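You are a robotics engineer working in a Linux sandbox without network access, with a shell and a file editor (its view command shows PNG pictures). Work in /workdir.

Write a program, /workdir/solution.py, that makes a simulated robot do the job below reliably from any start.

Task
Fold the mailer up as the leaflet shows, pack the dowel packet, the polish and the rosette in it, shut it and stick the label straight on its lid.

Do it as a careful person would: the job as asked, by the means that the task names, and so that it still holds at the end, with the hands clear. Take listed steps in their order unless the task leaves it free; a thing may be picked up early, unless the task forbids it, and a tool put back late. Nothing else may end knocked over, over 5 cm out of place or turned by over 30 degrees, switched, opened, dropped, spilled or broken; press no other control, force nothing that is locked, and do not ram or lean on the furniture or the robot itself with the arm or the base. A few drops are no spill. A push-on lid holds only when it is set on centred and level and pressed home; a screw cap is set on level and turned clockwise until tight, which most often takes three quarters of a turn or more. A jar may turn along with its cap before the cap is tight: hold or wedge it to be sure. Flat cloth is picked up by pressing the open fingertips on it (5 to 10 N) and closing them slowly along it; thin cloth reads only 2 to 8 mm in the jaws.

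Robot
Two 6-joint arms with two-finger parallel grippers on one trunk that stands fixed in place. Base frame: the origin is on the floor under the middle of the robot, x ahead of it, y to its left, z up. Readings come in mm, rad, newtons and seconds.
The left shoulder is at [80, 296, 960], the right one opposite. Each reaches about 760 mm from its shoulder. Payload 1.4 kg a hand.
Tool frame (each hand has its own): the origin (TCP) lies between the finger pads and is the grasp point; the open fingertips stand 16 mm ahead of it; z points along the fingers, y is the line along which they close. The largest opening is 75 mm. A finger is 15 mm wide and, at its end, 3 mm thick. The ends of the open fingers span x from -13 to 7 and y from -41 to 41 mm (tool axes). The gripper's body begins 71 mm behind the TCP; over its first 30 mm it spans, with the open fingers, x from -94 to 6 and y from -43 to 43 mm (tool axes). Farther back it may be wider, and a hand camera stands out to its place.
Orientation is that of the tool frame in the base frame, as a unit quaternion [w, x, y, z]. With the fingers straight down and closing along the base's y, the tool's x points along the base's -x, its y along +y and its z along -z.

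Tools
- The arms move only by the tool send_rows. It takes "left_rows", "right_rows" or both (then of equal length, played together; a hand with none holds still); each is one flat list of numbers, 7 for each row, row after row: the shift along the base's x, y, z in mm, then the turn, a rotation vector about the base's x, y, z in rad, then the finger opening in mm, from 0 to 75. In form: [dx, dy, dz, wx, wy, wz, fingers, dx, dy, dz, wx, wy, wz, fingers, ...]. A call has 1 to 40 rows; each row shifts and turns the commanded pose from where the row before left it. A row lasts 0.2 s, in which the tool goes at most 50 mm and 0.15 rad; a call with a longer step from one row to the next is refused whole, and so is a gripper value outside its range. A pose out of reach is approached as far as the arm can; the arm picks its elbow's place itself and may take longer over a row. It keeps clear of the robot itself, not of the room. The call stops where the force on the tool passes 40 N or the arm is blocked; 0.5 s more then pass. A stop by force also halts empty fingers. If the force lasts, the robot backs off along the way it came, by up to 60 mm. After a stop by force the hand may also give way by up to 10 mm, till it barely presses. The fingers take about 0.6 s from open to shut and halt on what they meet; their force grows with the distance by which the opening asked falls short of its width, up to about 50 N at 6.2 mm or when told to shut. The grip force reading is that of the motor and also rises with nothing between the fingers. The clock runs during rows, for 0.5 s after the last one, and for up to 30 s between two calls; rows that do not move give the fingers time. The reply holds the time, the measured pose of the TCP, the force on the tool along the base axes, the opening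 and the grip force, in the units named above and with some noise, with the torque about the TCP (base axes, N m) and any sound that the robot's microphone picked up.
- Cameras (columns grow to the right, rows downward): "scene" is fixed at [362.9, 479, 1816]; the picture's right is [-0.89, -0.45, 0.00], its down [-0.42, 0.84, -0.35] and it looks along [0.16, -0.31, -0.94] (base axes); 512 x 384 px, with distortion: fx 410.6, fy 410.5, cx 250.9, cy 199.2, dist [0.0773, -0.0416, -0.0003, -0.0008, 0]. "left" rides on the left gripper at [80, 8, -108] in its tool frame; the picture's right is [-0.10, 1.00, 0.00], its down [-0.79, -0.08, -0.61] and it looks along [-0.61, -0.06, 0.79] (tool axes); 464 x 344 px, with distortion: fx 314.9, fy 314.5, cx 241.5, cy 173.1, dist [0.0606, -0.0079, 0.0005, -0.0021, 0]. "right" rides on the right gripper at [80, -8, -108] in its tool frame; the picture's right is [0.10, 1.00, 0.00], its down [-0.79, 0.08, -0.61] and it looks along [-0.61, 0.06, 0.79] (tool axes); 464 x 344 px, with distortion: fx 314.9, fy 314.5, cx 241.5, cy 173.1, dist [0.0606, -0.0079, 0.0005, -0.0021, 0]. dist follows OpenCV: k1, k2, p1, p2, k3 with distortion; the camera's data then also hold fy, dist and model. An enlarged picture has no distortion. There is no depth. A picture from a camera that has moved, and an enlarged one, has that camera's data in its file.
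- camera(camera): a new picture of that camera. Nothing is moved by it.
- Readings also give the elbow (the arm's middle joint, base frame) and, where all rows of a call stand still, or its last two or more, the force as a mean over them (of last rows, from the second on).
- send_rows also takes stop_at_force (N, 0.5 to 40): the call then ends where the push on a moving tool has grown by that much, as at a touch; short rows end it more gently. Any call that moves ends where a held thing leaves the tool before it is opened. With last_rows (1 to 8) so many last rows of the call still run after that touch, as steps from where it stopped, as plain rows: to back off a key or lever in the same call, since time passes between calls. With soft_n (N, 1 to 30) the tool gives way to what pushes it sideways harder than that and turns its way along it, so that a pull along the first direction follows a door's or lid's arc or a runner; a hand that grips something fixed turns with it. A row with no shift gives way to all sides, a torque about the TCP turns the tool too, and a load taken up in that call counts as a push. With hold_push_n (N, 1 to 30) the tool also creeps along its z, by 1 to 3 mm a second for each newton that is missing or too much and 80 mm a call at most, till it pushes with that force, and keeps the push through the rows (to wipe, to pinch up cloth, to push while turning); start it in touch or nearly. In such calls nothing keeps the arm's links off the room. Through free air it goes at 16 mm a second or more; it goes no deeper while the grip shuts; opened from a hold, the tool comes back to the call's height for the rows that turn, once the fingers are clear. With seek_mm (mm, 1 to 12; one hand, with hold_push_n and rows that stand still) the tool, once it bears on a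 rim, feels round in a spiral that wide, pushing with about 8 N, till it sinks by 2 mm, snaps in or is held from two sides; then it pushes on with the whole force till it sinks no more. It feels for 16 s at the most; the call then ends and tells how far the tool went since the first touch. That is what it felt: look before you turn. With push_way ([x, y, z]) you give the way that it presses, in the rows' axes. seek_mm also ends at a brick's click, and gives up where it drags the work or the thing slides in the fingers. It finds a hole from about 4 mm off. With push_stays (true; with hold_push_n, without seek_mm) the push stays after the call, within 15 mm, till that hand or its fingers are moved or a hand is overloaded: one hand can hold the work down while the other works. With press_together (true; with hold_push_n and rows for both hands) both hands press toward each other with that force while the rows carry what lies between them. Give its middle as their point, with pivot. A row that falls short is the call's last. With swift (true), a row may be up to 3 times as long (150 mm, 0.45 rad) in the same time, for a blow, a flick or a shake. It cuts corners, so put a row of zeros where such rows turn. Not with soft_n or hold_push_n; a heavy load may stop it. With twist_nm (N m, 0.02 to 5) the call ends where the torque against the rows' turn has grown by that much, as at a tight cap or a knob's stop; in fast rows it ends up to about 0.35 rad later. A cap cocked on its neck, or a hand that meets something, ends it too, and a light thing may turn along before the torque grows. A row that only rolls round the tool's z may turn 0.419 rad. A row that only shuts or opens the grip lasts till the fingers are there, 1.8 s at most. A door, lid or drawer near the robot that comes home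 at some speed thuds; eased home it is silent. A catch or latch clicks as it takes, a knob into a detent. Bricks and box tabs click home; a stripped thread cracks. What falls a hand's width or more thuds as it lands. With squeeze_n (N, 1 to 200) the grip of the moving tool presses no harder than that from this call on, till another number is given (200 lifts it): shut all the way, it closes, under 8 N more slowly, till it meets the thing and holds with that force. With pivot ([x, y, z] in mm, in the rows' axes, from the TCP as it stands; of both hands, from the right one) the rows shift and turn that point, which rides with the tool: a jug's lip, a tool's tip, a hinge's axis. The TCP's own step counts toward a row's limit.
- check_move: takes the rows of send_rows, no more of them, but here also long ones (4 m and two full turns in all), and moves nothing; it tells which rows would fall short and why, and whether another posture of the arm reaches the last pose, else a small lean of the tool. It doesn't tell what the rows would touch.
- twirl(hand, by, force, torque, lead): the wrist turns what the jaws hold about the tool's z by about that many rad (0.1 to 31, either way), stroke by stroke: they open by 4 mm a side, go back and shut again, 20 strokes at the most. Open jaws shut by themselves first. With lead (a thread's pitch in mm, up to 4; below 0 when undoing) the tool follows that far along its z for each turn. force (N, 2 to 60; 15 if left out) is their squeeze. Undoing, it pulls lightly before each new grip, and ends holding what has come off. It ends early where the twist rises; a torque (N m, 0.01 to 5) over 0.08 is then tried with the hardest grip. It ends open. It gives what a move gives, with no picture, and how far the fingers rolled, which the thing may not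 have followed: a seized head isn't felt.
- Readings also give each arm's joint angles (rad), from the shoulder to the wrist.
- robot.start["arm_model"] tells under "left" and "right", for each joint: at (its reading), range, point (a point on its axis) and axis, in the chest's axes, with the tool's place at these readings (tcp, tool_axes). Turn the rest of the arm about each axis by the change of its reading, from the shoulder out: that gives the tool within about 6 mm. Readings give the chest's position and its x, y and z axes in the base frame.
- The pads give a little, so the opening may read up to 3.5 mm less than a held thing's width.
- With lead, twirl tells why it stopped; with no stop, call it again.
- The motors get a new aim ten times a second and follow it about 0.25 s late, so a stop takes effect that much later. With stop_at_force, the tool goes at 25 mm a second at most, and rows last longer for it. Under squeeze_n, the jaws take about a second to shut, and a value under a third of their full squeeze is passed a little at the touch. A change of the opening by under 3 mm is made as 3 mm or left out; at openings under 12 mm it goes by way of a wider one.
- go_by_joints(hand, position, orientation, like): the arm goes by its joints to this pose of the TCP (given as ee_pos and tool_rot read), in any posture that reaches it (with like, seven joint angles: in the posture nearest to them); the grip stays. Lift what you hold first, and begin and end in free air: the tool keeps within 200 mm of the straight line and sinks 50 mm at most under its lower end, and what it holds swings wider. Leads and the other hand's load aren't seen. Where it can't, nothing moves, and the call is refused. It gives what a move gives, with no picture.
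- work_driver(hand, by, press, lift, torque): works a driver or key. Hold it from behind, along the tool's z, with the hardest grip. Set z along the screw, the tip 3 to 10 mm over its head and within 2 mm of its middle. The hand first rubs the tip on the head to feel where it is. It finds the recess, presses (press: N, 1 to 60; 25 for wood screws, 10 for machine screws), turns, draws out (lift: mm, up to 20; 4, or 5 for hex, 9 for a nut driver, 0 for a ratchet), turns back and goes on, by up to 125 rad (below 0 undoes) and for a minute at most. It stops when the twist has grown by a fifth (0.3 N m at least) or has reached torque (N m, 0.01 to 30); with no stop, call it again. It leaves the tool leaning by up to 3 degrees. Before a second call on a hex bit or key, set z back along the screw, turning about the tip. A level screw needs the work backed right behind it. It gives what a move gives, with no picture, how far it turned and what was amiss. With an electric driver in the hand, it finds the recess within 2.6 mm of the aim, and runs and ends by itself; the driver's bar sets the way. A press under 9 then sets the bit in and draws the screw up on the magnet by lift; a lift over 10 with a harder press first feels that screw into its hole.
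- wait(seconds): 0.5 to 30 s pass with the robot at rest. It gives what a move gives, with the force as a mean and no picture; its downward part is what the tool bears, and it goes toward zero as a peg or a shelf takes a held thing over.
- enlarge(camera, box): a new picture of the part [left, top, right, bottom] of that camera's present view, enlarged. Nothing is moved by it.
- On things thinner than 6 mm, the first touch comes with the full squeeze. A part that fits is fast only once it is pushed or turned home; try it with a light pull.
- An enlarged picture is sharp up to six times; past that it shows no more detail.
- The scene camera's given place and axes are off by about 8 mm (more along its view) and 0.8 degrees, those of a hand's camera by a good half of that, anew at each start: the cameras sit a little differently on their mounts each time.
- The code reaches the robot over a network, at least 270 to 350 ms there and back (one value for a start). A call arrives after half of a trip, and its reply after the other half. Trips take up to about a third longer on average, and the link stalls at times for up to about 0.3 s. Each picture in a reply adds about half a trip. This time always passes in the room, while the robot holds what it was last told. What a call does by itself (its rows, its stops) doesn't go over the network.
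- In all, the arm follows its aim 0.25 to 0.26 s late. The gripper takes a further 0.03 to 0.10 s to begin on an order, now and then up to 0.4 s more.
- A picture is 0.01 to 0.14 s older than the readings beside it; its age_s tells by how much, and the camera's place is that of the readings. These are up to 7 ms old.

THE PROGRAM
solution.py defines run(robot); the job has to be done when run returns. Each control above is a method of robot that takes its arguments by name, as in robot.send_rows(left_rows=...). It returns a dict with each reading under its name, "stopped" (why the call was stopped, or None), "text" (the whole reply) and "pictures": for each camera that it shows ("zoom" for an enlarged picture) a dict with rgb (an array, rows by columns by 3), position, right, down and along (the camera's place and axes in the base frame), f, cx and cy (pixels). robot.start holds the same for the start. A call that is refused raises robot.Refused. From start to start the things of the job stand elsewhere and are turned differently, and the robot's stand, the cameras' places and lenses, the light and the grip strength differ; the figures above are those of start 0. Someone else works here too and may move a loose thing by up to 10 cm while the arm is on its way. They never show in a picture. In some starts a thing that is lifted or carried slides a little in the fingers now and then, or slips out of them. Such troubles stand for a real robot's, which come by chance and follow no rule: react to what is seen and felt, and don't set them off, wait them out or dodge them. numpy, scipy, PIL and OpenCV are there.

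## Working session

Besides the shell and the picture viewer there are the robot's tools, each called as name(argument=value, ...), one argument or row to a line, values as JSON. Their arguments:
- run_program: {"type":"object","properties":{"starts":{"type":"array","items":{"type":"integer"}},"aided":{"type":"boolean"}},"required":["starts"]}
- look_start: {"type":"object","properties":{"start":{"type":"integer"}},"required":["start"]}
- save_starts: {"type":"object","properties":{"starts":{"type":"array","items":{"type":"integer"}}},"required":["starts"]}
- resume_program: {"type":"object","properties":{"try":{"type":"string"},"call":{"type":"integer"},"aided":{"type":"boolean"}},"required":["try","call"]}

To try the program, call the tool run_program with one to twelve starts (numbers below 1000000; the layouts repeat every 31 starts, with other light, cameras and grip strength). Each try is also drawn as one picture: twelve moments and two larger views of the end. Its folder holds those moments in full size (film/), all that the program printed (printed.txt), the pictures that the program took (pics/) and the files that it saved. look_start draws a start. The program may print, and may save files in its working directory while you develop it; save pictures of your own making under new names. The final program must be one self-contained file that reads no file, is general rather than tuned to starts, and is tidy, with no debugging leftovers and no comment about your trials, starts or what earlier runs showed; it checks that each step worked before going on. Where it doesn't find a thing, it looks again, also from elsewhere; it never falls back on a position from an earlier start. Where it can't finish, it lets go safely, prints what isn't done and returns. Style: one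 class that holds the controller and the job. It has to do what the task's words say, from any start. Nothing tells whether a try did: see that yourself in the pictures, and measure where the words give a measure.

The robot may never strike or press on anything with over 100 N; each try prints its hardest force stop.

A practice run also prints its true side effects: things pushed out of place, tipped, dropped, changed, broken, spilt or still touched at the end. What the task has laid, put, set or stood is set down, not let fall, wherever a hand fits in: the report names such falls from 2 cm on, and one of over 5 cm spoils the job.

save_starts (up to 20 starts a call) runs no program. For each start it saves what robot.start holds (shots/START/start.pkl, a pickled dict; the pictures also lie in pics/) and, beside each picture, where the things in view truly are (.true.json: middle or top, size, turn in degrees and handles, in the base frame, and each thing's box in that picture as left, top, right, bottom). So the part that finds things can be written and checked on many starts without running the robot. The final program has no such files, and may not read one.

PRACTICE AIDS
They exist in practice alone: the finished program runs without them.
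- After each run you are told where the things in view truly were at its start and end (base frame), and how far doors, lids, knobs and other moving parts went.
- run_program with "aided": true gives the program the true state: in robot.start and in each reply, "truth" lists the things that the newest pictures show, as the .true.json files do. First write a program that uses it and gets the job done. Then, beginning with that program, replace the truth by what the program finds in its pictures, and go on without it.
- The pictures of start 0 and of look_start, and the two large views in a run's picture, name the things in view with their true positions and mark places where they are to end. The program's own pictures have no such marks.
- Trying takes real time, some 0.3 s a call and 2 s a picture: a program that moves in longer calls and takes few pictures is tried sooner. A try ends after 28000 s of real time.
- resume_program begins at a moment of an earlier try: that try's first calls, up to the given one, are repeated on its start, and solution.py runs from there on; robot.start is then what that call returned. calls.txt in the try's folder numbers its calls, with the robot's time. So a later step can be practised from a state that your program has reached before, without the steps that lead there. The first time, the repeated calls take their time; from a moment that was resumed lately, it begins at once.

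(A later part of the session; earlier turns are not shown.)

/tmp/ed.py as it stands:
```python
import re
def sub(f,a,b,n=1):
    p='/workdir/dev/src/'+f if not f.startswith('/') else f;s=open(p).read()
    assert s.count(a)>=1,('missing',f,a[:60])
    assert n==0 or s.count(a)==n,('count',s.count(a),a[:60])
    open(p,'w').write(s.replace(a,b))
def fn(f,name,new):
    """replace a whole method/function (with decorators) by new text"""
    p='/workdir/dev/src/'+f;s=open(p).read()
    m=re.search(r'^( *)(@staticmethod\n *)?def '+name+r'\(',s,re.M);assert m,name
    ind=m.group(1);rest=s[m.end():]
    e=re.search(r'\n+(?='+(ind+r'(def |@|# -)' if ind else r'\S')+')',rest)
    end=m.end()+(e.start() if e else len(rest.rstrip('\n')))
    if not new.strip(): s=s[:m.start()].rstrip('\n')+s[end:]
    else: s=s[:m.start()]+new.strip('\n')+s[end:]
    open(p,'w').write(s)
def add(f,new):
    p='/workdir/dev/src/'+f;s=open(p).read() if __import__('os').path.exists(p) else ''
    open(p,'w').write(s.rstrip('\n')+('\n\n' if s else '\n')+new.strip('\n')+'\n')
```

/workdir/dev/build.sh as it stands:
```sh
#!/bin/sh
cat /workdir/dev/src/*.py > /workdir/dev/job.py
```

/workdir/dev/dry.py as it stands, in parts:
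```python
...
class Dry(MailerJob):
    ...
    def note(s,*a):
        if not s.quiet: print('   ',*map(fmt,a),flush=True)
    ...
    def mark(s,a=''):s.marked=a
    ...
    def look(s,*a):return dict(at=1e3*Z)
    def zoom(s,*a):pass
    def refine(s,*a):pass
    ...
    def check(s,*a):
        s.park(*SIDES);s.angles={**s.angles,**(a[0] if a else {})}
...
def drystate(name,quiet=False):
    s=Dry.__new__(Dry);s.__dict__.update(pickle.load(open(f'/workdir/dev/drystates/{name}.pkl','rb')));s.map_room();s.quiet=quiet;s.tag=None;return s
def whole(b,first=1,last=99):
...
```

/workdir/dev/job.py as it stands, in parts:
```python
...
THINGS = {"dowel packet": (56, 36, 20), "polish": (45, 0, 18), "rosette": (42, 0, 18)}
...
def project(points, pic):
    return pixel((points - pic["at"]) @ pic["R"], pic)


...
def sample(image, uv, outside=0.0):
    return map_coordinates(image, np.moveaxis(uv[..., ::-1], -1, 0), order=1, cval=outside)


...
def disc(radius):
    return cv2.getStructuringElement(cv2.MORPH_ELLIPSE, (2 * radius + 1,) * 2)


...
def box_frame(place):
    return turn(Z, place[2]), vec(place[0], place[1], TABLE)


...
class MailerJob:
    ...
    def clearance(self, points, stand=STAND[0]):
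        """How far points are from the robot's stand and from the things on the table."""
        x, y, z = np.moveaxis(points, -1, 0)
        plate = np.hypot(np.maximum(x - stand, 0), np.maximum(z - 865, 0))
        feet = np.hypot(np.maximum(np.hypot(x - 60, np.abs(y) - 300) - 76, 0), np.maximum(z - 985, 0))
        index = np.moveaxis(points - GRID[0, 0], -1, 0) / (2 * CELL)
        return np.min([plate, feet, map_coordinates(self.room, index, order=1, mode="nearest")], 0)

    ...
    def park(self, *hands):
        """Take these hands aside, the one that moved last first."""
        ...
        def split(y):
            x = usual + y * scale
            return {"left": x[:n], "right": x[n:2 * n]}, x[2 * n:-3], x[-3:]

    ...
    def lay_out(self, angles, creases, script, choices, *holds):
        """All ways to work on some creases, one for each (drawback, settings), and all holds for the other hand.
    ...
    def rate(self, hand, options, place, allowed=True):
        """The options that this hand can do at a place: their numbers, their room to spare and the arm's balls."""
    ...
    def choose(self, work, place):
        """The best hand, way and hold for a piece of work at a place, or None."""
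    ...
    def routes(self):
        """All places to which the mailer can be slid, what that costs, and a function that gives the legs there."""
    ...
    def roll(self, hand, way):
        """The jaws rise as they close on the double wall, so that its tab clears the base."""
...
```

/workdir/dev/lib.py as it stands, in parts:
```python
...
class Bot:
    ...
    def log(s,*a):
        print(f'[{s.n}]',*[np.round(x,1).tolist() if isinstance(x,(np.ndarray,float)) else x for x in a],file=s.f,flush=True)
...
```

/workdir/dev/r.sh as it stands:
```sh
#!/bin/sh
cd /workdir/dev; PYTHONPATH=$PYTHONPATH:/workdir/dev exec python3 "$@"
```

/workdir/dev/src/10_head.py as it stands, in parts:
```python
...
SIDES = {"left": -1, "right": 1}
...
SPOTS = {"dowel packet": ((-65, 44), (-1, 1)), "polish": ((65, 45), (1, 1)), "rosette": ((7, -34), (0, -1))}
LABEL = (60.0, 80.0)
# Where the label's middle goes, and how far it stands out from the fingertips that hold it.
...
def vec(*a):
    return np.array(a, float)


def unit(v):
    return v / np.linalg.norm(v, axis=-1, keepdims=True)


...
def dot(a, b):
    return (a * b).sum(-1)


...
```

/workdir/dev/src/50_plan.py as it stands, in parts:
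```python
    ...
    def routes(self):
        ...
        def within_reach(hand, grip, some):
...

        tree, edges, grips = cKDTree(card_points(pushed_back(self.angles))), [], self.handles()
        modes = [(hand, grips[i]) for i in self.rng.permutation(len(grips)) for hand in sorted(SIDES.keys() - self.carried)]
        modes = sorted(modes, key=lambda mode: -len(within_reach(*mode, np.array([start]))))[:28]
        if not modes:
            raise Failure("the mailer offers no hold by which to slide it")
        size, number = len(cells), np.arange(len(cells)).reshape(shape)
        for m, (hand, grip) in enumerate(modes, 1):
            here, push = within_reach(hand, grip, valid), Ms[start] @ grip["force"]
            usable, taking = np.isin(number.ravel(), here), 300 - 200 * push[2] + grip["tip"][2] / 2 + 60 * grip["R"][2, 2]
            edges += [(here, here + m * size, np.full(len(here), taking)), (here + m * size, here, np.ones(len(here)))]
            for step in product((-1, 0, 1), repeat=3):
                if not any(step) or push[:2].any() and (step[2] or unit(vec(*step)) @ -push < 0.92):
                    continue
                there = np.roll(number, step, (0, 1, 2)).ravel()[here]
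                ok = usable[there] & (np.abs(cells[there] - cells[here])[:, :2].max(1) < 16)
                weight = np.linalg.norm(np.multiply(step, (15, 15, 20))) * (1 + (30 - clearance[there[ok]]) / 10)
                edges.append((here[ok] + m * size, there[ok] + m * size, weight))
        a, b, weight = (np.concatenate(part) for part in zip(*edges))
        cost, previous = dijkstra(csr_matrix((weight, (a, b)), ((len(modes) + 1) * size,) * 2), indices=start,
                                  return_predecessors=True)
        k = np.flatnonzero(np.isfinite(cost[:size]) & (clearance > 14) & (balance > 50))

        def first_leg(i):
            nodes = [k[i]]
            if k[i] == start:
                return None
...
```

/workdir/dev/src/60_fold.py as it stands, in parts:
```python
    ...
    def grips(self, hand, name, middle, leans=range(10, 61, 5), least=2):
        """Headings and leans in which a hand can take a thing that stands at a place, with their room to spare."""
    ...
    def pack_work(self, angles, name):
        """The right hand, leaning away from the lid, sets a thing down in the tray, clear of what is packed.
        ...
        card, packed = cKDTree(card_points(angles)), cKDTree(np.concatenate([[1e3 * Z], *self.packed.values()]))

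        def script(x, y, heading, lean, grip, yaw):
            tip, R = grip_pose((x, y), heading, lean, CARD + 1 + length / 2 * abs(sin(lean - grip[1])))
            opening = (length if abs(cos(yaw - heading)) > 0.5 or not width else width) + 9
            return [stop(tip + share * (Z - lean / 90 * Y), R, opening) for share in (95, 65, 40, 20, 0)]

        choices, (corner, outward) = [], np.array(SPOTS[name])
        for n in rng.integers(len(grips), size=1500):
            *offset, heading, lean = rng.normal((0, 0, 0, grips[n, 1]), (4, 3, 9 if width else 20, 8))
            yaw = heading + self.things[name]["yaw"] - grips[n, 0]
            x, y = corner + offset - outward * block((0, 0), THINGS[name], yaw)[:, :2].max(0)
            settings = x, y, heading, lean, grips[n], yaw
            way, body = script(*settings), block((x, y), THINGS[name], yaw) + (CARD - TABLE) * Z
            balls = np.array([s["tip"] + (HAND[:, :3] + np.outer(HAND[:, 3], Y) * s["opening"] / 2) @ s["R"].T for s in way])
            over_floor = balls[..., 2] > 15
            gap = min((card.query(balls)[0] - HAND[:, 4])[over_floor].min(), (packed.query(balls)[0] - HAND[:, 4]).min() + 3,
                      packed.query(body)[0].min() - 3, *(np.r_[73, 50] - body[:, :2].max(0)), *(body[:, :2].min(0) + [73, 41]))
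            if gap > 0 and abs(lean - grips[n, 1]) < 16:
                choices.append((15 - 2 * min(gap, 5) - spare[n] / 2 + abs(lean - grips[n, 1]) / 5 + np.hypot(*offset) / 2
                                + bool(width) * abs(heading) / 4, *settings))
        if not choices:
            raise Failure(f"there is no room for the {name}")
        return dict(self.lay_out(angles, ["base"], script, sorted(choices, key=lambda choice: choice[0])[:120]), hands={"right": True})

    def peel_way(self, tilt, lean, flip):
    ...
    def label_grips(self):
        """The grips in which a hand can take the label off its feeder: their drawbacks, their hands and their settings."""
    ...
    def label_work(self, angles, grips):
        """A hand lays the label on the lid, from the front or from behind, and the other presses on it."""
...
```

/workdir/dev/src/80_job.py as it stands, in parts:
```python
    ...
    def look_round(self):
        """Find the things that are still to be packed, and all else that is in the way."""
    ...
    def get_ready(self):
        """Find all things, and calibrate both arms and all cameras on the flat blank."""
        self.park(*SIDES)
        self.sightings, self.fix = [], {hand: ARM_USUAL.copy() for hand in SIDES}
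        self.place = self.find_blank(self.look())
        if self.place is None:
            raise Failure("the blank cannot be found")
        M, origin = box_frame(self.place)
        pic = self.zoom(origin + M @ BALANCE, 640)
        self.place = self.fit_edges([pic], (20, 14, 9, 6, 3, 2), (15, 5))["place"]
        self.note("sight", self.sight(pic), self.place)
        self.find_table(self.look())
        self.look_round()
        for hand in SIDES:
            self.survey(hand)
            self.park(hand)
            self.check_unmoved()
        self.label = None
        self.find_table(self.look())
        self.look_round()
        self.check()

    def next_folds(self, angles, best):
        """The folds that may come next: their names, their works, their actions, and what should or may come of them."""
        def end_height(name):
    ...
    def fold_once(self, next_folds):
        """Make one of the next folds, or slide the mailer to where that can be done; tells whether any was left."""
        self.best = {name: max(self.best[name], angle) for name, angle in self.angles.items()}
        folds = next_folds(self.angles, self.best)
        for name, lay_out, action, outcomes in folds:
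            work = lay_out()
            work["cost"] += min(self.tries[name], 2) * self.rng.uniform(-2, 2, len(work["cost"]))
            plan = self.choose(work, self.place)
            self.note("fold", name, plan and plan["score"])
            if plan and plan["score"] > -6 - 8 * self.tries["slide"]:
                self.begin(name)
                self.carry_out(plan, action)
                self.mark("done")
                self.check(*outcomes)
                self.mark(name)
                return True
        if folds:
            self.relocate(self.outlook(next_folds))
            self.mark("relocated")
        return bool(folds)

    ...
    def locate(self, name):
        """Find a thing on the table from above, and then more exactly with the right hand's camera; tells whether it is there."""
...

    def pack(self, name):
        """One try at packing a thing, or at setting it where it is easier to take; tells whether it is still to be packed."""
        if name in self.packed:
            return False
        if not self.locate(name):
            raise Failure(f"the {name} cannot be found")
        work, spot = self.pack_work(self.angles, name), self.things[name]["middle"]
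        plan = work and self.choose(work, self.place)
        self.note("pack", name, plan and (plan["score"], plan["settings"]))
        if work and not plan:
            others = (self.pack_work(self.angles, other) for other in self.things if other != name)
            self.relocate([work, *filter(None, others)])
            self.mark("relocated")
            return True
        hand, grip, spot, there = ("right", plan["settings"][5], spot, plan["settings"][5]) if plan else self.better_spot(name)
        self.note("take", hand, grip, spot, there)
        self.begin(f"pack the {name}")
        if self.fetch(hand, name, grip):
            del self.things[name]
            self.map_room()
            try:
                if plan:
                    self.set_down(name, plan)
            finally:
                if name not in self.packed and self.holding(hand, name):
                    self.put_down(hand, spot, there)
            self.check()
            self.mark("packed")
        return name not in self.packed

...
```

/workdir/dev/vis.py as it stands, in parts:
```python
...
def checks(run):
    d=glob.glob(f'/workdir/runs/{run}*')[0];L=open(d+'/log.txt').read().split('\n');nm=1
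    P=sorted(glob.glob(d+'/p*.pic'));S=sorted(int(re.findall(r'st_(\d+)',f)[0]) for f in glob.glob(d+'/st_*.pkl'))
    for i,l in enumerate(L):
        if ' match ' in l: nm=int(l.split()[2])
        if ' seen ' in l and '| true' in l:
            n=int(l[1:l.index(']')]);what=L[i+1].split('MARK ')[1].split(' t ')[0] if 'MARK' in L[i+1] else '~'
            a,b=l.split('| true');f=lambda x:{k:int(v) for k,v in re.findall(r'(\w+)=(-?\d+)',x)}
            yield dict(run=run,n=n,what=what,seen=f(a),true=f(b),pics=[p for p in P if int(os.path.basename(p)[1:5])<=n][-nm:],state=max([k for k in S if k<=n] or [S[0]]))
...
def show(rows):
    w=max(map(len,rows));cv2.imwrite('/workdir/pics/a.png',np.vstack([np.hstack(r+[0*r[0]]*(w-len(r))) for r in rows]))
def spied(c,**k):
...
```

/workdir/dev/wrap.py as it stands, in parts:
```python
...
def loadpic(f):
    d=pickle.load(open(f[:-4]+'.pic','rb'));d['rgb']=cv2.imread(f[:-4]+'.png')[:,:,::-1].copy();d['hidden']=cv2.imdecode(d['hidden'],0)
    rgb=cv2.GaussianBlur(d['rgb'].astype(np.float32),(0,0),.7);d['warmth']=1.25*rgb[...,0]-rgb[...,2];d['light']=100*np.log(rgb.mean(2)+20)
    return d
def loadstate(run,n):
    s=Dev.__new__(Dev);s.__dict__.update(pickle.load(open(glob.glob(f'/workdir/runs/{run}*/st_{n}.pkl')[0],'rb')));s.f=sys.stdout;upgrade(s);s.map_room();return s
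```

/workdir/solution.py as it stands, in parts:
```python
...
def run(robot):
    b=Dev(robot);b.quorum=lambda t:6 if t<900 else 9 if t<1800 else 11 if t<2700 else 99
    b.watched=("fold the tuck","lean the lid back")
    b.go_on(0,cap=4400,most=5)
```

```bash
cd /workdir/dev; grep -n "left the tool\|thud" /workdir/runs/10[23]_*/log.txt | cut -c15-75 | tr '\n' ';'; echo; awk '/STEP fold up/{f=1} /STEP pack the rosette/{f=0} f' /workdir/runs/103_start53*/log.txt | grep -v "match\|refine\|unmoved" | cut -c1-190 | head -70
cat > /tmp/t6.py <<'E'
from dry import *
b=drystate('16_stm')
print(b.place,b.label,[(round(d,1),h,g) for d,h,g in b.label_grips()])
E
./r.sh /tmp/t6.py
```

```text
102_start36/log.txt:450:[716] STOPPED stopped in row 16 (left;102_start36/log.txt:451:[717] STOPPED stopped in row 3 (left ;102_start51/log.txt:480:[713] STOPPED stopped in row 16 (left;102_start54/log.txt:440:[686] STOPPED stopped in row 15 (left;102_start54/log.txt:515:[789] STOPPED stopped in row 11 (righ;102_start59/log.txt:395:[596] STOPPED stopped in row 16 (left;102_start59/log.txt:433:[658] STOPPED stopped in row 11 (righ;102_start69/log.txt:411:[599] STOPPED stopped in row 14 (left;102_start71/log.txt:395:[616] STOPPED stopped in row 3 (left ;102_start71/log.txt:449:[686] STOPPED stopped in row 14 (left;102_start71/log.txt:485:[739] STOPPED stopped in row 2 (right;103_start53/log.txt:452:[658] STOPPED stopped in row 24 (righ;103_start53/log.txt:453:[658] TEXT heard: thud;103_start53/log.txt:478:[703] STOPPED stopped in row 8 (right;103_start54/log.txt:428:[612] STOPPED stopped in row 15 (left;103_start54/log.txt:551:[777] STOPPED stopped in row 14 (left;103_start59/log.txt:483:[680] STOPPED stopped in row 16 (righ;103_start59/log.txt:527:[742] STOPPED stopped in row 13 (left;103_start76/log.txt:477:[701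] STOPPED stopped in row 17 (righ;103_start76/log.txt:644:[936] STOPPED stopped in row 14 (righ;103_start80/log.txt:459:[669] STOPPED stopped in row 16 (left;
[646] MARK STEP fold up the tray t 2121.3
[648] from above dowel packet (array([ 411.3, -259.9,  749.5]), 81, 0.797606186320196)
[650] from near dowel packet (array([ 407.5, -260.1,  749.5]), 90, 0.902076030830845) {'name': 'dowel packet', 'centre': [417.0, -260.0, 750.0], 'size': [56.0, 36.0, 20.0], 'yaw': 87.0, 'til
[650] pack dowel packet (np.float64(10.10366689568196), (np.float64(3.797267850914738), np.float64(-41.77089048308512), np.float64(11.012318828615939), np.float64(9.678041608469838), np.floa
[654] before dowel packet 2.6 (array([-1.2, -4.9,  0. ]), 0.7637873740548359)
[655] round it r tipM [442.6, -95.3, 10.0] err [0.6, -0.8, 1.2] rerr 0.1 F [0.2, -0.4, 0.7] g 74.9
[656] gripped r tipM [441.7, -93.4, 8.5] err [-0.4, 1.1, -0.3] rerr 0.5 F [-0.9, -1.3, 0.6] g 35.5
[658] STOPPED stopped in row 24 (right hand): the held thing left the tool; the commanded pose is now the measured one
[658] TEXT heard: thud
[668] seen [410.7, 196.0, 281.8] fw=90 bw=90 l=-4 lfe=89 rfe=89 lbe=89 rbe=89 low=89 row=89 lwt=86 rwt=86 liw=92 riw=92 | true rw=0 riw=90 rwt=88 row=89 t=-8 bw=89 l=-1 fw=89 lwt=82 (([418.0
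[668] MARK packed t 2204.9
[670] from above dowel packet (array([344.9,  29.6, 749.5]), 66, 0.8453596435734005)
[672] from near dowel packet (array([339.7,  30.5, 749.5]), 66, 0.9429324077234418) {'name': 'dowel packet', 'centre': [349.0, 31.0, 750.0], 'size': [56.0, 36.0, 20.0], 'yaw': 68.0, 'tilt': 
[672] pack dowel packet (np.float64(10.90849633256078), (np.float64(3.773981890624577), np.float64(-41.87622236352267), np.float64(11.605144839605366), np.float64(6.882379838118614), np.floa
[675] before dowel packet 4.2 (array([-0.1, -7.6,  0. ]), 0.7414065926099014)
[676] round it r tipM [143.8, -100.6, 10.1] err [-0.4, 0.2, 1.3] rerr 0.0 F [-0.0, -0.1, -0.2] g 74.9
[677] gripped r tipM [144.3, -100.4, 9.1] err [0.2, 0.4, 0.3] rerr 0.2 F [0.6, -0.7, 3.3] g 35.2
[687] down r tipM [-41.5, 15.6, 12.8] err [0.9, -0.4, -1.4] rerr 0.3 F [-4.0, 1.9, -0.4] g 35.2
[688] peek riw=90 rwt=88 row=89 bw=89 l=-1 fw=89 low=89 lwt=82 liw=96 | in ([418.0, 199.0, 743.0], -78.0)
[693] seen [410.3, 196.0, 282.1] fw=90 bw=90 l=-4 lfe=89 rfe=89 lbe=89 rbe=89 low=89 row=89 lwt=86 rwt=86 liw=92 riw=92 | true t=-8 fw=89 lfe=89 low=89 lwt=82 liw=96 (([418.0, 199.0, 743.0],
[693] MARK packed t 2295.7
[693] MARK STEP pack the dowel packet t 2295.7
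[694] from above polish (array([ 369.3, -143.4,  749.5]), 0, 0.7875872515745012)
[696] from near polish (array([ 363.8, -143. ,  749.5]), 0, 0.9308481247296283) {'name': 'polish', 'centre': [374.0, -143.0, 749.0], 'size': [45.0, 45.0, 18.0], 'yaw': 79.0, 'tilt': 0, 'foot
[696] pack polish (np.float64(12.864684053728674), (np.float64(2.1353159462713256), np.float64(42.294813702006365), np.float64(20.412288950945648), np.float64(-12.07448216450578), np.float64
[699] before polish 2.4 (array([ 1.5, -2.6,  0. ]), 0.8323008808479954)
[700] round it r tipM [323.0, -113.7, 9.6] err [-0.6, -0.9, 1.2] rerr 0.3 F [0.3, 0.3, 0.3] g 74.9
[701] gripped r tipM [322.0, -109.9, 9.4] err [-1.5, 2.9, 1.0] rerr 0.4 F [-0.3, -0.6, -0.1] g 44.2
[703] STOPPED stopped in row 8 (right hand): the held thing left the tool; the commanded pose is now the measured one
[712] seen [410.4, 195.9, 282.1] fw=90 bw=90 l=-4 lfe=89 rfe=89 lbe=89 rbe=89 low=89 row=89 lwt=86 rwt=86 liw=92 riw=92 | true t=-8 fw=89 lfe=89 low=89 lwt=82 liw=96 (([418.0, 199.0, 743.0],
[712] MARK packed t 2354.2
[713] from above polish (array([394.7, -82. , 749.5]), 0, 0.7923363181622116)
[715] from near polish (array([391.6, -82. , 749.5]), 0, 0.9671712890554037) {'name': 'polish', 'centre': [400.0, -81.0, 749.0], 'size': [45.0, 45.0, 18.0], 'yaw': 84.0, 'tilt': 0, 'foot_top
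[715] pack polish (np.float64(12.725363220809918), (np.float64(2.2746367791900832), np.float64(39.69644056197288), np.float64(20.572543204741542), np.float64(-8.737073107415032), np.float64(
[718] before polish 1.7 (array([-0.7, -2.2,  0. ]), 0.8300066305557116)
[719] round it r tipM [266.5, -72.7, 8.7] err [-0.1, 0.1, 0.3] rerr 0.2 F [-0.5, 0.1, 0.8] g 74.9
[720] gripped r tipM [266.8, -72.7, 8.4] err [0.1, 0.0, -0.0] rerr 0.2 F [1.0, -0.4, 1.5] g 44.2
[728] NOT SETTLED right 1.0
[732] down r tipM [40.4, 24.8, 13.2] err [0.0, 0.2, -0.2] rerr 0.3 F [-2.1, 1.2, -0.4] g 44.2
[733] peek rw=0 riw=90 rwt=88 row=89 bw=89 l=-1 fw=89 low=89 lwt=83 liw=96 | in ([424.0, 201.0, 743.0], -76.0)
[738] seen [417.1, 197.6, 283.9] fw=90 bw=90 l=-4 lfe=89 rfe=89 lbe=89 rbe=89 low=89 row=89 lwt=86 rwt=86 liw=92 riw=92 | true t=-8 low=89 lwt=83 liw=96 (([424.0, 201.0, 743.0], -76.0), ([42
[738] MARK packed t 2432.9
[738] MARK STEP pack the polish t 2432.9
[739] from above rosette (array([634.6, -26.6, 749.5]), 0, 0.911861667776843)
[741] from near rosette (array([633.5, -30.9, 749.5]), 0, 0.9459115307097654) {'name': 'rosette', 'centre': [642.0, -25.0, 749.0], 'size': [42.0, 42.0, 18.0], 'yaw': 0.0, 'tilt': 0, 'foot_to
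[741] pack rosette (np.float64(10.0), (np.float64(7.000868585004667), np.float64(8.052968917375598), np.float64(-16.218712109238812), np.float64(7.964669682588999), np.float64(33.96388752531
[744] before rosette inf None
[748] from above rosette (array([634.8, -26.8, 749.5]), 0, 0.9063581980312548)
[750] from near rosette (array([631.8, -31.7, 749.5]), 0, 0.8991859226484081) {'name': 'rosette', 'centre': [642.0, -25.0, 749.0], 'size': [42.0, 42.0, 18.0], 'yaw': 0.0, 'tilt': 0, 'foot_to
[750] pack rosette (np.float64(10.0), (np.float64(7.000868585004667), np.float64(8.052968917375598), np.float64(-16.218712109238812), np.float64(7.964669682588999), np.float64(33.96388752531
[753] before rosette inf None
[754] round it r tipM [273.5, 156.9, 8.7] err [-1.8, -0.4, -0.1] rerr 0.5 F [-0.2, -0.9, 0.5] g 74.9
[755] gripped r tipM [278.5, 156.4, 7.1] err [3.2, -0.9, -1.7] rerr 0.4 F [0.9, -2.5, 0.8] g 41.0
[764] down r tipM [8.5, -13.6, 16.6] err [1.0, -0.7, 0.6] rerr 0.2 F [3.3, -2.9, 0.8] g 41.0
[765] peek rw=0 riw=90 rwt=88 row=89 bw=89 l=-1 fw=89 low=89 lwt=83 liw=96 | in ([424.0, 201.0, 743.0], -76.0)
[772] seen [416.3, 197.8, 284.2] fw=90 bw=90 l=-4 lfe=89 rfe=89 lbe=89 rbe=89 low=89 row=89 lwt=86 rwt=86 liw=92 riw=92 | true rw=0 riw=90 rwt=88 row=89 t=-8 bw=89 l=-1 fw=89 lwt=83 (([424.0
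[772] MARK packed t 2554.0
[ 415.4076784   104.02376017 -458.0608471 ] (array([ 340., -133.,  815.]), -152.0) [(6.0, 'right', (44, 20, 1)), (12.2, 'right', (44, 32, 1)), (np.float64(11.8), 'right', (52, 20, 1)), (10.2, 'right', (52, 32, 1)), (np.float64(22.1), 'right', (60, 32, 1))]
```

```bash
cd /workdir/dev; sed -n '/^def diag(/,$p' off.py; cat > /tmp/t6.py <<'E'
from dry import *
b=drystate('16_stm')
w=b.label_work(b.angles,b.label_grips())
places,costs,leg=b.routes();print(len(places),places[:,0].min(),places[:,0].max(),places[:,1].min(),places[:,1].max())
for yaw in (-98,-128,-68,-38):
  print('yaw',yaw)
  for x in (330,380,430,480,530):
    o=[]
    for y in (-100,-30,40,110,180,250):
        p=vec(x,y,yaw);k,sp,_=b.rate('right',w,p,w['hands']['right']);pl=b.choose(w,p) if len(k) else None
        o.append(f"{len(k)}/{pl and round(pl['score'])}")
    print(x,*o,sep='\t')
E
./r.sh /tmp/t6.py
```

```text
def diag(b,w,place,room=None,top=3):
    M,o=box_frame(place)
    for hand in SIDES:
        q,sl=b.solve(hand,o+w['tip']@M.T,M@w['R']);balls=b.balls(hand,q,w['opening'])
        G=np.stack([b.gaps(balls[:,i],c,place,touch=TOUCH) for i,c in enumerate(w['cards'])],1)
        sp=np.minimum(G.min((1,2)),80*sl.min(1)-2.6)
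        for i in np.argsort(-sp)[:top]:
            s_,k=np.unravel_index(G[i].argmin(),G[i].shape);lo,hi=b.chain[hand]['range'].T;j=sl[i].argmin()
            print(hand,i,w.get('settings',[0]*999)[i],'gap',G[i].min().round(1),'stop',s_,'ball',k,HAND[k].tolist() if k<len(HAND) else ARM[k-len(HAND)],'at',((balls[i,s_,k]-o)@M).round(),'slack',sl[i].min().round(2),'stop',j,'joint',np.minimum(q[i,j]-lo,hi-q[i,j]).argmin())
        if w['holds']: print('  holds for',OTHER[hand],len(b.rate(OTHER[hand],w['holds'],place)[0]),'of',len(w['holds']['tip']))
def diag2(b,work,place,top=4):
    holds=work['holds'];M,origin=box_frame(place)
    for hand in SIDES:
        k,spare,balls=b.rate(hand,work,place)
        if not len(k): continue
        j,free,others=b.rate(OTHER[hand],holds,place)
        if not len(j): continue
        for i in np.argsort(-(np.minimum(spare,15)-work['cost'][k]))[:top]:
            path,radii=balls[i].reshape(-1,3),np.tile(RADII,len(balls[i]))
            D=(cdist(others[:,0].reshape(-1,3),path)-radii).reshape(len(j),len(RADII),-1)-RADII[None,:,None]
            ap=D.min((1,2));n=ap.argmax();a,c=np.unravel_index(D[n].argmin(),D[n].shape)
            press=needed_press(holds["tip"][j,0],holds["opening"][j,0],work['tip'][k[i]],work['force'][k[i]])
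            print(hand,work['settings'][k[i]],'apart',ap[n].round(1),'holder ball',a,'worker stop,ball',divmod(c,len(RADII)),'press',press[n].round(1),press.min().round(1),holds['tip'][j[n],0].round(),holds['R'][j[n],0][:,2].round(2))
def overlay(b,pic,fit,i=0,k=2):
    im=cv2.resize(pic['rgb'][:,:,::-1],None,fx=k,fy=k,interpolation=cv2.INTER_CUBIC).copy();eye,R=fit['cameras'][i]
    e=b.outline(pic,eye,R,panel_frames(fit['angles']));o,c=b.evidence(pic,e,2)
    for uv,kind,h in zip(e['uv'],e['kind'],c.max(1)):
        cv2.circle(im,tuple(int(v) for v in (uv+.5)*k),2,[(0,255,0),(255,255,0),(255,0,255)][kind] if h>1 else (0,0,255),-1)
    return im
246 250.40767840445972 415.4076784044597 44.02376017232976 449.02376017232973
yaw -98
330	0/None	0/None	0/None	0/None	0/None	0/None
380	0/None	0/None	0/None	0/None	0/None	0/None
430	0/None	0/None	0/None	0/None	0/None	0/None
480	0/None	0/None	0/None	0/None	0/None	0/None
530	0/None	0/None	0/None	0/None	0/None	0/None
yaw -128
330	0/None	0/None	0/None	0/None	0/None	0/None
380	0/None	0/None	0/None	0/None	0/None	0/None
430	0/None	0/None	0/None	0/None	0/None	0/None
480	0/None	0/None	0/None	0/None	0/None	0/None
530	0/None	0/None	0/None	0/None	0/None	0/None
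yaw -68
330	0/None	0/None	0/None	0/None	3/-6	0/None
380	0/None	0/None	0/None	0/None	5/4	3/-1
430	0/None	0/None	0/None	0/None	5/7	5/3
480	0/None	0/None	0/None	0/None	5/7	5/2
530	5/-3	0/None	0/None	3/-8	5/5	5/4
yaw -38
330	0/None	0/None	0/None	0/None	5/9	5/9
380	0/None	0/None	0/None	0/None	3/3	5/9
430	0/None	0/None	0/None	0/None	5/8	5/8
480	5/5	0/None	0/None	5/3	2/7	0/None
530	2/None	2/6	2/6	2/6	0/None	0/None
```

```bash
cd /workdir/dev; sed -n '/def zoom/,/^    def [a-z_]*(/p;/def look(/,/^    def [a-z_]*(/p;/def tints/,/^    def [a-z_]*(/p' src/*.py; sed -n '/^def sample/,/^def [a-z_]*(/p;/^def blobs/,/^def [a-z_]*(/p;/^def block/,/^def [a-z_]*(/p;/^def cast/,/^def [a-z_]*(/p' src/10_head.py; sed -n '/def __init__/,/^    def [a-z_]*(/p;/def play/,/^    def [a-z_]*(/p' src/20_arm.py; ls /workdir/runs/103_start53*/ | grep "p0\(6[4-9]\|7[0-7]\).*s.png" | tr '\n' ' '
```

```text
    def look(self, hand=None, box=None):
        """A picture of a hand's camera or the scene's, with its calibrated pose and the parts that the robot hides."""
        name = hand or "scene"
        if box is None:
            pic = self.call("camera", camera=name)["pictures"][name]
        else:
            pic = self.call("enlarge", camera=name, box=[int(v) for v in box])["pictures"]["zoom"]
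        pic["hand"], pic["q"] = hand, hand and self.links(hand)
        pic["at"], pic["R"] = self.camera_pose(hand, pic["q"]) if hand else self.scene_pose()
        pic["hidden"], pic["doubt"] = self.robot_mask(pic), (2.5, 0.008) if hand else (0.1, 1e-4)
        rgb = cv2.GaussianBlur(pic["rgb"].astype(np.float32), (0, 0), 0.7)
        pic["warmth"], pic["light"] = 1.25 * rgb[..., 0] - rgb[..., 2], 100 * np.log(rgb.mean(2) + 20)
        return pic

    def zoom(self, point, width):
    def zoom(self, point, width):
        """An enlarged scene picture that spans about this many mm round a point."""
        lens, (at, R) = self.lens["scene"], self.scene_pose()
        size = np.array(lens["rgb"].shape[1::-1])
        half = size * np.clip(width * lens["f"] / np.linalg.norm(point - at) / size[0], 1 / 6, 1) / 2
        middle = np.clip(pixel((point - at) @ R, lens), half, size - half)
        return self.look(box=[*(middle - half), *(middle + half)])

    def robot_mask(self, pic):
    def tints(self, pic):
        """How much lighter, redder and yellower than the table each pixel is."""
        tone = np.log(cv2.GaussianBlur(pic["rgb"].astype(np.float32), (0, 0), 0.7) + 12)
        zone = GRID[::4, ::4]
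        zone = zone[(np.abs(zone[..., 0] - max(self.edge, 330) - 170) < 160) & (np.abs(zone[..., 1] - 100) < 500)]
        uv, sights = project(zone, pic), unit(zone - pic["at"])
        covered = pic["hidden"] if self.place is None else pic["hidden"] | self.card_mask(pic)
        u, v = uv[(sample(covered, uv, 1) == 0) & (sights @ pic["R"][:, 2] > 0.3) & (sights[:, 2] < -0.3)].astype(int).T
        tones = tone[v, u] if len(u) > 20 else tone[covered == covered.min()]
        r, g, b = np.moveaxis(tone - np.median(tones[tones.mean(1) <= np.percentile(tones.mean(1), 60)], 0), -1, 0)
        return (r + g + b) / 3, r - g, g - b

    def find_blank(self, pic, yaws=range(-180, 180, 4)):
def sample(image, uv, outside=0.0):
    return map_coordinates(image, np.moveaxis(uv[..., ::-1], -1, 0), order=1, cval=outside)


def on_plane(uv, pic, z):
def blobs(mask):
    """Outlines of the separate parts of a mask."""
    found = cv2.findContours(mask.astype(np.uint8), cv2.RETR_EXTERNAL, cv2.CHAIN_APPROX_NONE)[0]
    return [contour[:, 0] for contour in found if len(contour) > 12]


def filled(shape, polygon):
def block(middle, size, yaw=0.0):
    """Points through a box, or a disc if it has no width, that stands at a place on the table."""
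    length, width, height = size
    if width:
        plan = np.array(list(product(*(np.linspace(-a / 2, a / 2, int(a / 10) + 2) for a in (length, width)))))
    else:
        plan = np.array([(r * cos(a), r * sin(a)) for r in (length / 5, length / 2) for a in range(0, 360, 20)])
    points = [np.c_[plan, np.full(len(plan), z)] for z in np.linspace(0, height, int(height / 12) + 2)]
    return np.concatenate(points) @ turn(Z, yaw).T + vec(middle[0], middle[1], TABLE)


def disc(radius):
def cast(origin, directions, frames):
    """The panel that each ray meets first (-1 for none), and how far off."""
    first, distance = np.full(len(directions), -1), np.full(len(directions), 1e5)
    for name, (R, t) in frames.items():
        o, d = (origin - t) @ R, directions @ R
        far = ((CARD if o[2] > CARD / 2 else 0) - o[2]) / np.where(d[:, 2] == 0, 1e-9, d[:, 2])
        hit = over(name, o + far[:, None] * d) & (far > 0) & (far < distance)
        first[hit], distance[hit] = NAMES.index(name), far[hit]
    return first, distance


def distance(places, place):
    def __init__(self, robot):
        self.robot = robot
        self.now = robot.start
        self.lens = robot.start["pictures"]
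        self.rng = np.random.default_rng(0)
        self.chain, self.mount, self.fix, self.apex = {}, {}, {}, {}
        self.aim, self.command, self.friction, self.doubt, self.way, self.grip = {}, {}, {}, {}, {}, {}
        self.scene_fix, self.corrected = np.zeros(6), {hand: 0 * Z for hand in SIDES}
        self.sightings, self.away = [], list(SIDES)
        self.place, self.angles = None, dict.fromkeys(NAMES[1:], 0.0)
        self.best, self.tries, self.clicks = dict(self.angles), Counter(), 0
        self.edge, self.end, self.clutter, self.things = 0.0, -1000.0, np.zeros((0, 3)), {}
        self.latched, self.clamped, self.ajar = set(), None, False
        self.label, self.feeder, self.packed, self.carried = None, np.zeros((0, 3)), {}, {}
        self.map_room()
        for hand in SIDES:
            self.chain[hand] = self.read_chain(robot.start["arm_model"][hand])
            self.fix[hand] = np.zeros(len(ARM_ERRORS))
            self.chain[hand]["zero"] += self.chain[hand]["at"] - self.solve(hand, *self.true_pose(
                hand, self.chain[hand]["at"])[:2])[0]
            self.fix[hand] = ARM_USUAL.copy()
            self.aim[hand], self.command[hand] = self.joints(hand), self.joints(hand)
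            self.friction[hand], self.doubt[hand], self.way[hand] = FRICTION.copy(), np.diag(DOUBT ** 2), np.zeros(6)
            self.grip[hand] = 75.0
            p, R = self.forward(hand, self.aim[hand])[:2]
            self.mount[hand] = R.T @ (self.lens[hand]["position"] - p), R.T @ camera_axes(self.lens[hand])

    # ---------------------------------------------------------------- kinematics

    def read_chain(self, model):
    def play(self, hand, plan, **options):
        """Send a list of (commanded joint angles, opening); tells whether the hand got to its end."""
        for first in range(0, len(plan), 40):
            commands, openings = zip((self.command[hand], None), *plan[first:first + 40])
            poses = [self.forward(hand, command)[:2] for command in commands]
            rows = [float(value) for (p0, R0), (p1, R1), opening in zip(poses, poses[1:], openings[1:])
                    for value in (*(p1 - p0), *log(R1 @ R0.T), opening)]
            reply = self.call("send_rows", **{hand + "_rows": rows}, **options)
            self.command[hand], self.grip[hand] = commands[-1], openings[-1]
            if reply["stopped"]:
                # A stop makes both arms slack, so one that was pressing has to press again.
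                other = OTHER[hand]
                command, aim = self.command[other], self.aim[other]
                self.resync(hand)
                self.resync(other)
                if np.abs(command - aim).max() > 0.07:
                    self.aim[other] = aim
                    self.play(other, [(q, self.grip[other]) for q in np.linspace(self.command[other], command, 10)[1:]])
                return False
            if short := re.search(r"out of reach.*?row (\d+).*?short by ([\d.]+) mm", reply["text"]):
                row = int(short[1])
                share = min(float(short[2]) / (np.linalg.norm(poses[row][0] - poses[row - 1][0]) + 0.1), 1)
                self.resync(hand)
                self.command[hand] = commands[row] + (commands[row - 1] - commands[row]) * share
                return False
        return True

    def resync(self, hand):
p0648s.png p0666s.png p0670s.png p0688s.png p0693s.png p0694s.png p0712s.png p0713s.png p0733s.png p0738s.png p0739s.png p0748s.png p0765s.png p0770s.png p0774s.png 
```

```bash
cd /workdir/dev; cat > /tmp/t7.py <<'E'
from vis import *
import glob
def view(pic,place,angles):
    M,o=box_frame(place)
    pts=np.stack(np.meshgrid(np.arange(-78,79,2.),np.arange(-44,47,2.),[20.],indexing='ij'),-1)[:,:,0]
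    uv=project(o+pts@M.T,pic);rgb=cv2.GaussianBlur(pic['rgb'].astype(np.float32),(0,0),1.)
    t=np.stack([np.log(sample(rgb[...,c],uv)+12) for c in range(3)],-1)
    return t
rows=[]
for run in ('103_start53','103_start54','103_start75','103_start77','103_start80','103_start63'):
    d=glob.glob(f'/workdir/runs/{run}*')[0];L=open(d+'/log.txt').read().split('\n')
    ns=[int(l[1:l.index(']')]) for l in L if 'MARK packed' in l or 'STEP fold up' in l]
    fs=sorted(glob.glob(d+'/p*s.png'));V=[]
    for n in ns:
        b=loadstate(run,n);c=[f for f in fs if int(f[-9:-5])<=n]
        pic=loadpic(c[-1]);V.append(view(pic,b.place,b.angles))
    D=[]
    for a,c in zip(V,V[1:]):
        df=np.linalg.norm(c-a-np.median(c-a,(0,1)),axis=-1);m=cv2.morphologyEx((df>.2).astype(np.uint8),cv2.MORPH_OPEN,disc(2));print(run[-2:],4*m.sum(),np.percentile(df,(50,90)).round(2),end=' | ')
        D+=[np.exp(c)-12,np.repeat(m[...,None]*255,3,2)]
    print();r=np.concatenate(D,1);rows.append(np.pad(r,((0,2),(0,460-r.shape[1]),(0,0))))
cv2.imwrite('/workdir/pics/a.png',cv2.resize(np.concatenate(rows)[:,:,::-1].clip(0,255).astype(np.uint8),None,fx=1.6,fy=1.6))
E
./r.sh /tmp/t7.py
```

```text
53 0 [0.02 0.04] | 53 4156 [0.04 0.98] | 53 0 [0.02 0.05] | 53 3216 [0.06 0.48] | 53 3804 [0.12 0.74] | 
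54 4140 [0.05 0.7 ] | 54 3068 [0.05 0.58] | 54 972 [0.06 0.25] | 
75 4432 [0.09 0.81] | 75 3148 [0.04 0.53] | 75 2244 [0.08 0.52] | 
77 3948 [0.04 0.84] | 77 3208 [0.03 0.51] | 77 636 [0.02 0.22] | 
80 4772 [0.07 0.79] | 80 3048 [0.04 0.52] | 80 992 [0.05 0.33] | 
63 3988 [0.1  0.69] | 63 3168 [0.05 0.57] | 63 1520 [0.06 0.42] | 
```

View /workdir/pics/a.png

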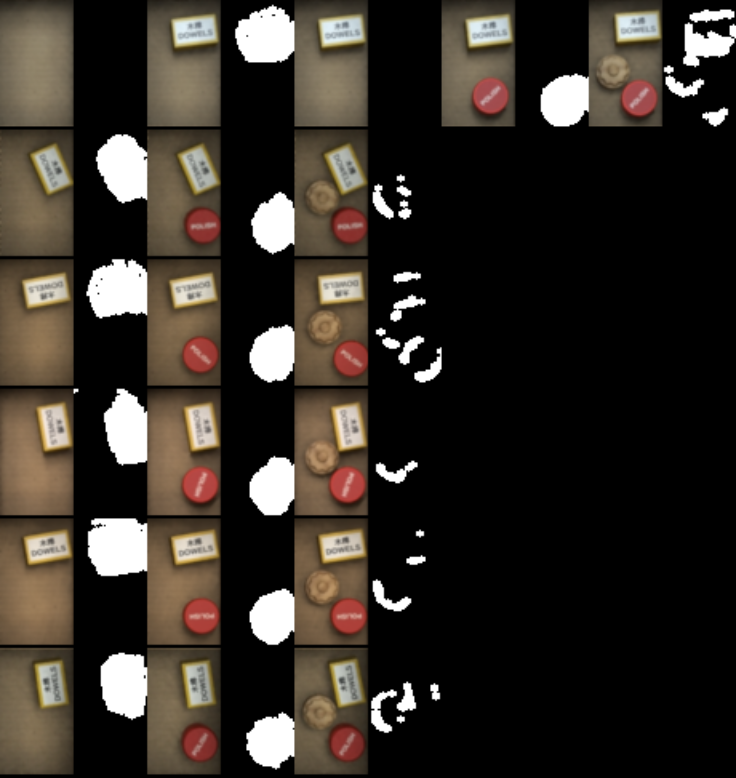

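```bash
cd /workdir/dev; cat > /tmp/p1.py <<'E'
import sys; sys.path.insert(0,'/workdir/dev')
from ed import *
sub('10_head.py','LABEL = (60.0, 80.0)','''TRAY = np.array(list(product(range(-78, 79, 3), range(-45, 46, 3), [20.0])))
LABEL = (60.0, 80.0)''',1)
sub('80_job.py','''    def pack(self, name):''','''    def tray_view(self):
        """The colours inside the tray, seen from above."""
        self.park(*SIDES)
        M, origin = box_frame(self.place)
        pic = self.zoom(origin, 560)
        tone = np.log(cv2.GaussianBlur(pic["rgb"].astype(np.float32), (0, 0), 1.5) + 12)
        return np.transpose([sample(tone[..., channel], project(origin + TRAY @ M.T, pic)) for channel in range(3)])

    def trace_lost(self, name, before):
        """A thing that has left the fingers early lies on the table or, if the view of it has changed, in the tray."""
        change = self.tray_view() - before
        change = np.linalg.norm(change - np.median(change, 0), axis=1)
        self.look_round()
        self.note("lost", name, name in self.things, 100 * (change > 0.2).mean())
        if name not in self.things and (change > 0.2).mean() > 0.03:
            top = TRAY[change > 0.7 * np.percentile(change, 97)]
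            self.packed[name] = np.r_[top, top - 12 * Z]

    def pack(self, name):''',1)
sub('80_job.py','''            return False
        if not self.locate(name):''','''            return False
        before = self.tray_view()
        if not self.locate(name):''',1)
sub('80_job.py','''            self.check()
            self.mark("packed")''','''            self.check()
            if name not in self.packed:
                self.trace_lost(name, before)
            self.mark("packed")''',1)
sub('80_job.py','''            work["cost"] += min(self.tries[name], 2) * self.rng.uniform(-2, 2, len(work["cost"]))
''','''            for options in filter(None, (work, work["holds"])):
                options["cost"] += min(self.tries[name], 2) * self.rng.uniform(-2, 2, len(options["cost"]))
''',1)
sub('60_fold.py','''        for n in rng.integers(len(grips), size=1500):
            *offset, heading, lean = rng.normal((0, 0, 0, grips[n, 1]), (4, 3, 9 if width else 20, 8))
''','''        for n, scatter in zip(rng.integers(len(grips), size=2500), rng.choice((1, 12), 2500, p=(0.6, 0.4))):
            *offset, heading, lean = rng.normal((0, 0, 0, grips[n, 1]), (4 * scatter, 3 * scatter, 9 if width else 20, 8))
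''',1)
sub('50_plan.py','''            here, push = within_reach(hand, grip, valid), Ms[start] @ grip["force"]
''','''            here, push = within_reach(hand, grip, valid), grip["force"]
''',1)
sub('50_plan.py','''            for step in product((-1, 0, 1), repeat=3):
                if not any(step) or push[:2].any() and (step[2] or unit(vec(*step)) @ -push < 0.92):
                    continue
                there = np.roll(number, step, (0, 1, 2)).ravel()[here]
                ok = usable[there] & (np.abs(cells[there] - cells[here])[:, :2].max(1) < 16)
                weight = np.linalg.norm(np.multiply(step, (15, 15, 20))) * (1 + (30 - clearance[there[ok]]) / 10)
                edges.append((here[ok] + m * size, there[ok] + m * size, weight))
''','''            pushed = int(push[:2].any())
            for step in filter(any, product(*[range(-1 - pushed, 2 + pushed)] * 2, (-1, 0, 1))):
                there = np.roll(number, step, (0, 1, 2)).ravel()[here]
                shift = (cells[there] - cells[here]) * [1, 1, 0]
                ok = usable[there] & (np.abs(shift).max(1) < 31)
                if pushed:
                    # What is only pushed goes nearly straight ahead, and turns in a wide curve.
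                    ok &= dot(shift, Ms[here] @ push) > np.maximum((0.92 + 0.04 * abs(step[2])) * np.hypot(*shift.T[:2]), 28 * abs(step[2]))
                weight = np.linalg.norm(np.multiply(step, (15, 15, 20 + 60 * pushed))) * (1 + (30 - clearance[there[ok]]) / 10)
                edges.append((here[ok] + m * size, there[ok] + m * size, weight))
''',1)
E
python3 /tmp/p1.py && sh build.sh; sed -i "s/    def zoom(s,\*a):pass/    def zoom(s,*a):pass\n    def tray_view(s):return 0*TRAY/" dry.py
cat > /tmp/t6.py <<'E'
from dry import *
b=drystate('16_stm')
whole(b,6)
b=drystate('16_futt');whole(b,2,5)
E
./r.sh /tmp/t6.py 2>&1 | cut -c1-250
```

```text
    best 49.7 2 40
    target [370.4, 344.0, -413.1] 56.0 ('left', 9, [370.0, 344.0, -413.0], [100.0, 0.0, 22.0])
 @1[370, 344, -413]    label right (6.0, 1, (44, 20, 1)) 8.0 (array([ 340., -133.,  815.]), -152.0) None
    near (array([ 340., -133.,  815.]), -152.0)
 <ttl>    plan right (0, 1, (44, 20, 1)) 13.0 [46.7, 26.9, 56.0] [-0.0, 0.0, -1.0] [-0.4, 0.9, 0.0] 0.0 15.0
 <liotl>    plan left (0.0, 1, 0, -1) 15.0
  :l 15 <pio>  | 2352s cpu 9
    pack dowel packet (np.float64(9.621424594751515), (np.float64(5.378575405248485), np.float64(-41.375846591929815), np.float64(12.36093389879764), np.float64(-2.8007431507699585), np.float64(40.62046047261697), array([358.,  30.]), np.float64(-272
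    take right [358.0, 30.0] [304.0, -257.0, 750.0] [358.0, 30.0]
    before dowel packet 0.0 (array([0., 0., 0.]), 1)
 <ptdp>    pack polish (np.float64(-1.7872735504643007), (np.float64(4.841470861865668), np.float64(45.19681155701679), np.float64(23.728472754285903), np.float64(-23.55153120404228), np.float64(50.82272263370479), array([331.,  45.]), np.float64(-26
    take right [331.0, 45.0] [306.0, -358.0, 749.0] [331.0, 45.0]
    before polish 0.0 (array([0., 0., 0.]), 1)
 <ptp>    pack rosette None
    take right [0.5, -30.0] [376.0, -328.0, 740.0] [8.0, -30.0]
    before rosette 0.0 (array([0., 0., 0.]), 1)
    lost rosette True 0.0
    pack rosette (np.float64(6.286389231307272), (np.float64(4.157000352164612), np.float64(9.367994733794356), np.float64(-12.124031598290362), np.float64(-31.33640300292345), np.float64(33.77817267289608), array([315.,  45.]), np.float64(-346.33640
    take right [315.0, 45.0] [376.0, -328.0, 749.0] [315.0, 45.0]
    before rosette 0.0 (array([0., 0., 0.]), 1)
 <ptr>  | 1849s cpu 20
```

```bash
cd /workdir/dev; cat > /tmp/p1.py <<'E'
import sys; sys.path.insert(0,'/workdir/dev')
from ed import *
sub('60_fold.py','''        return dict(self.lay_out(angles, ["base"], script, sorted(choices, key=lambda choice: choice[0])[:120]), hands={"right": True})
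''','''        choices.sort(key=lambda choice: choice[0])
        choices = [choice for choice in choices[:120] if choice[0] < choices[0][0] + 10]
        return dict(self.lay_out(angles, ["base"], script, choices), hands={"right": True})
''',1)
E
python3 /tmp/p1.py && sh build.sh; cat > /tmp/t6.py <<'E'
from dry import *
for s in ('16_futt','17_futt','22_futt'):
    b=drystate(s,quiet=True)
    print([len(w['settings']) if (w:=b.pack_work(b.angles,n)) else None for n in THINGS])
    whole(b,2,5)
E
./r.sh /tmp/t6.py 2>&1 | cut -c1-250; sed -i 's/cap=4400,most=5/cap=5400,most=6/' /workdir/solution.py; cat /workdir/solution.py; rm -rf src_104; cp -r src src_104; rm -f dead/*
```

```text
[120, 39, None]
 <ptdp> <ptp> <ptr>  | 1849s cpu 20
[120, 61, 120]
 <ptdp> <ptp> <ptr>  | 1739s cpu 12
[120, 120, 120]
 <ptdp> <ptp> <ptr>  | 1448s cpu 13
import os
os.environ['OMP_NUM_THREADS']=os.environ['OPENBLAS_NUM_THREADS']='1'
import sys
sys.path.insert(0,'/workdir/dev')
from wrap import *
def run(robot):
    b=Dev(robot);b.quorum=lambda t:6 if t<900 else 9 if t<1800 else 11 if t<2700 else 99
    b.watched=("fold the tuck","lean the lid back")
    b.go_on(0,cap=5400,most=6)
```

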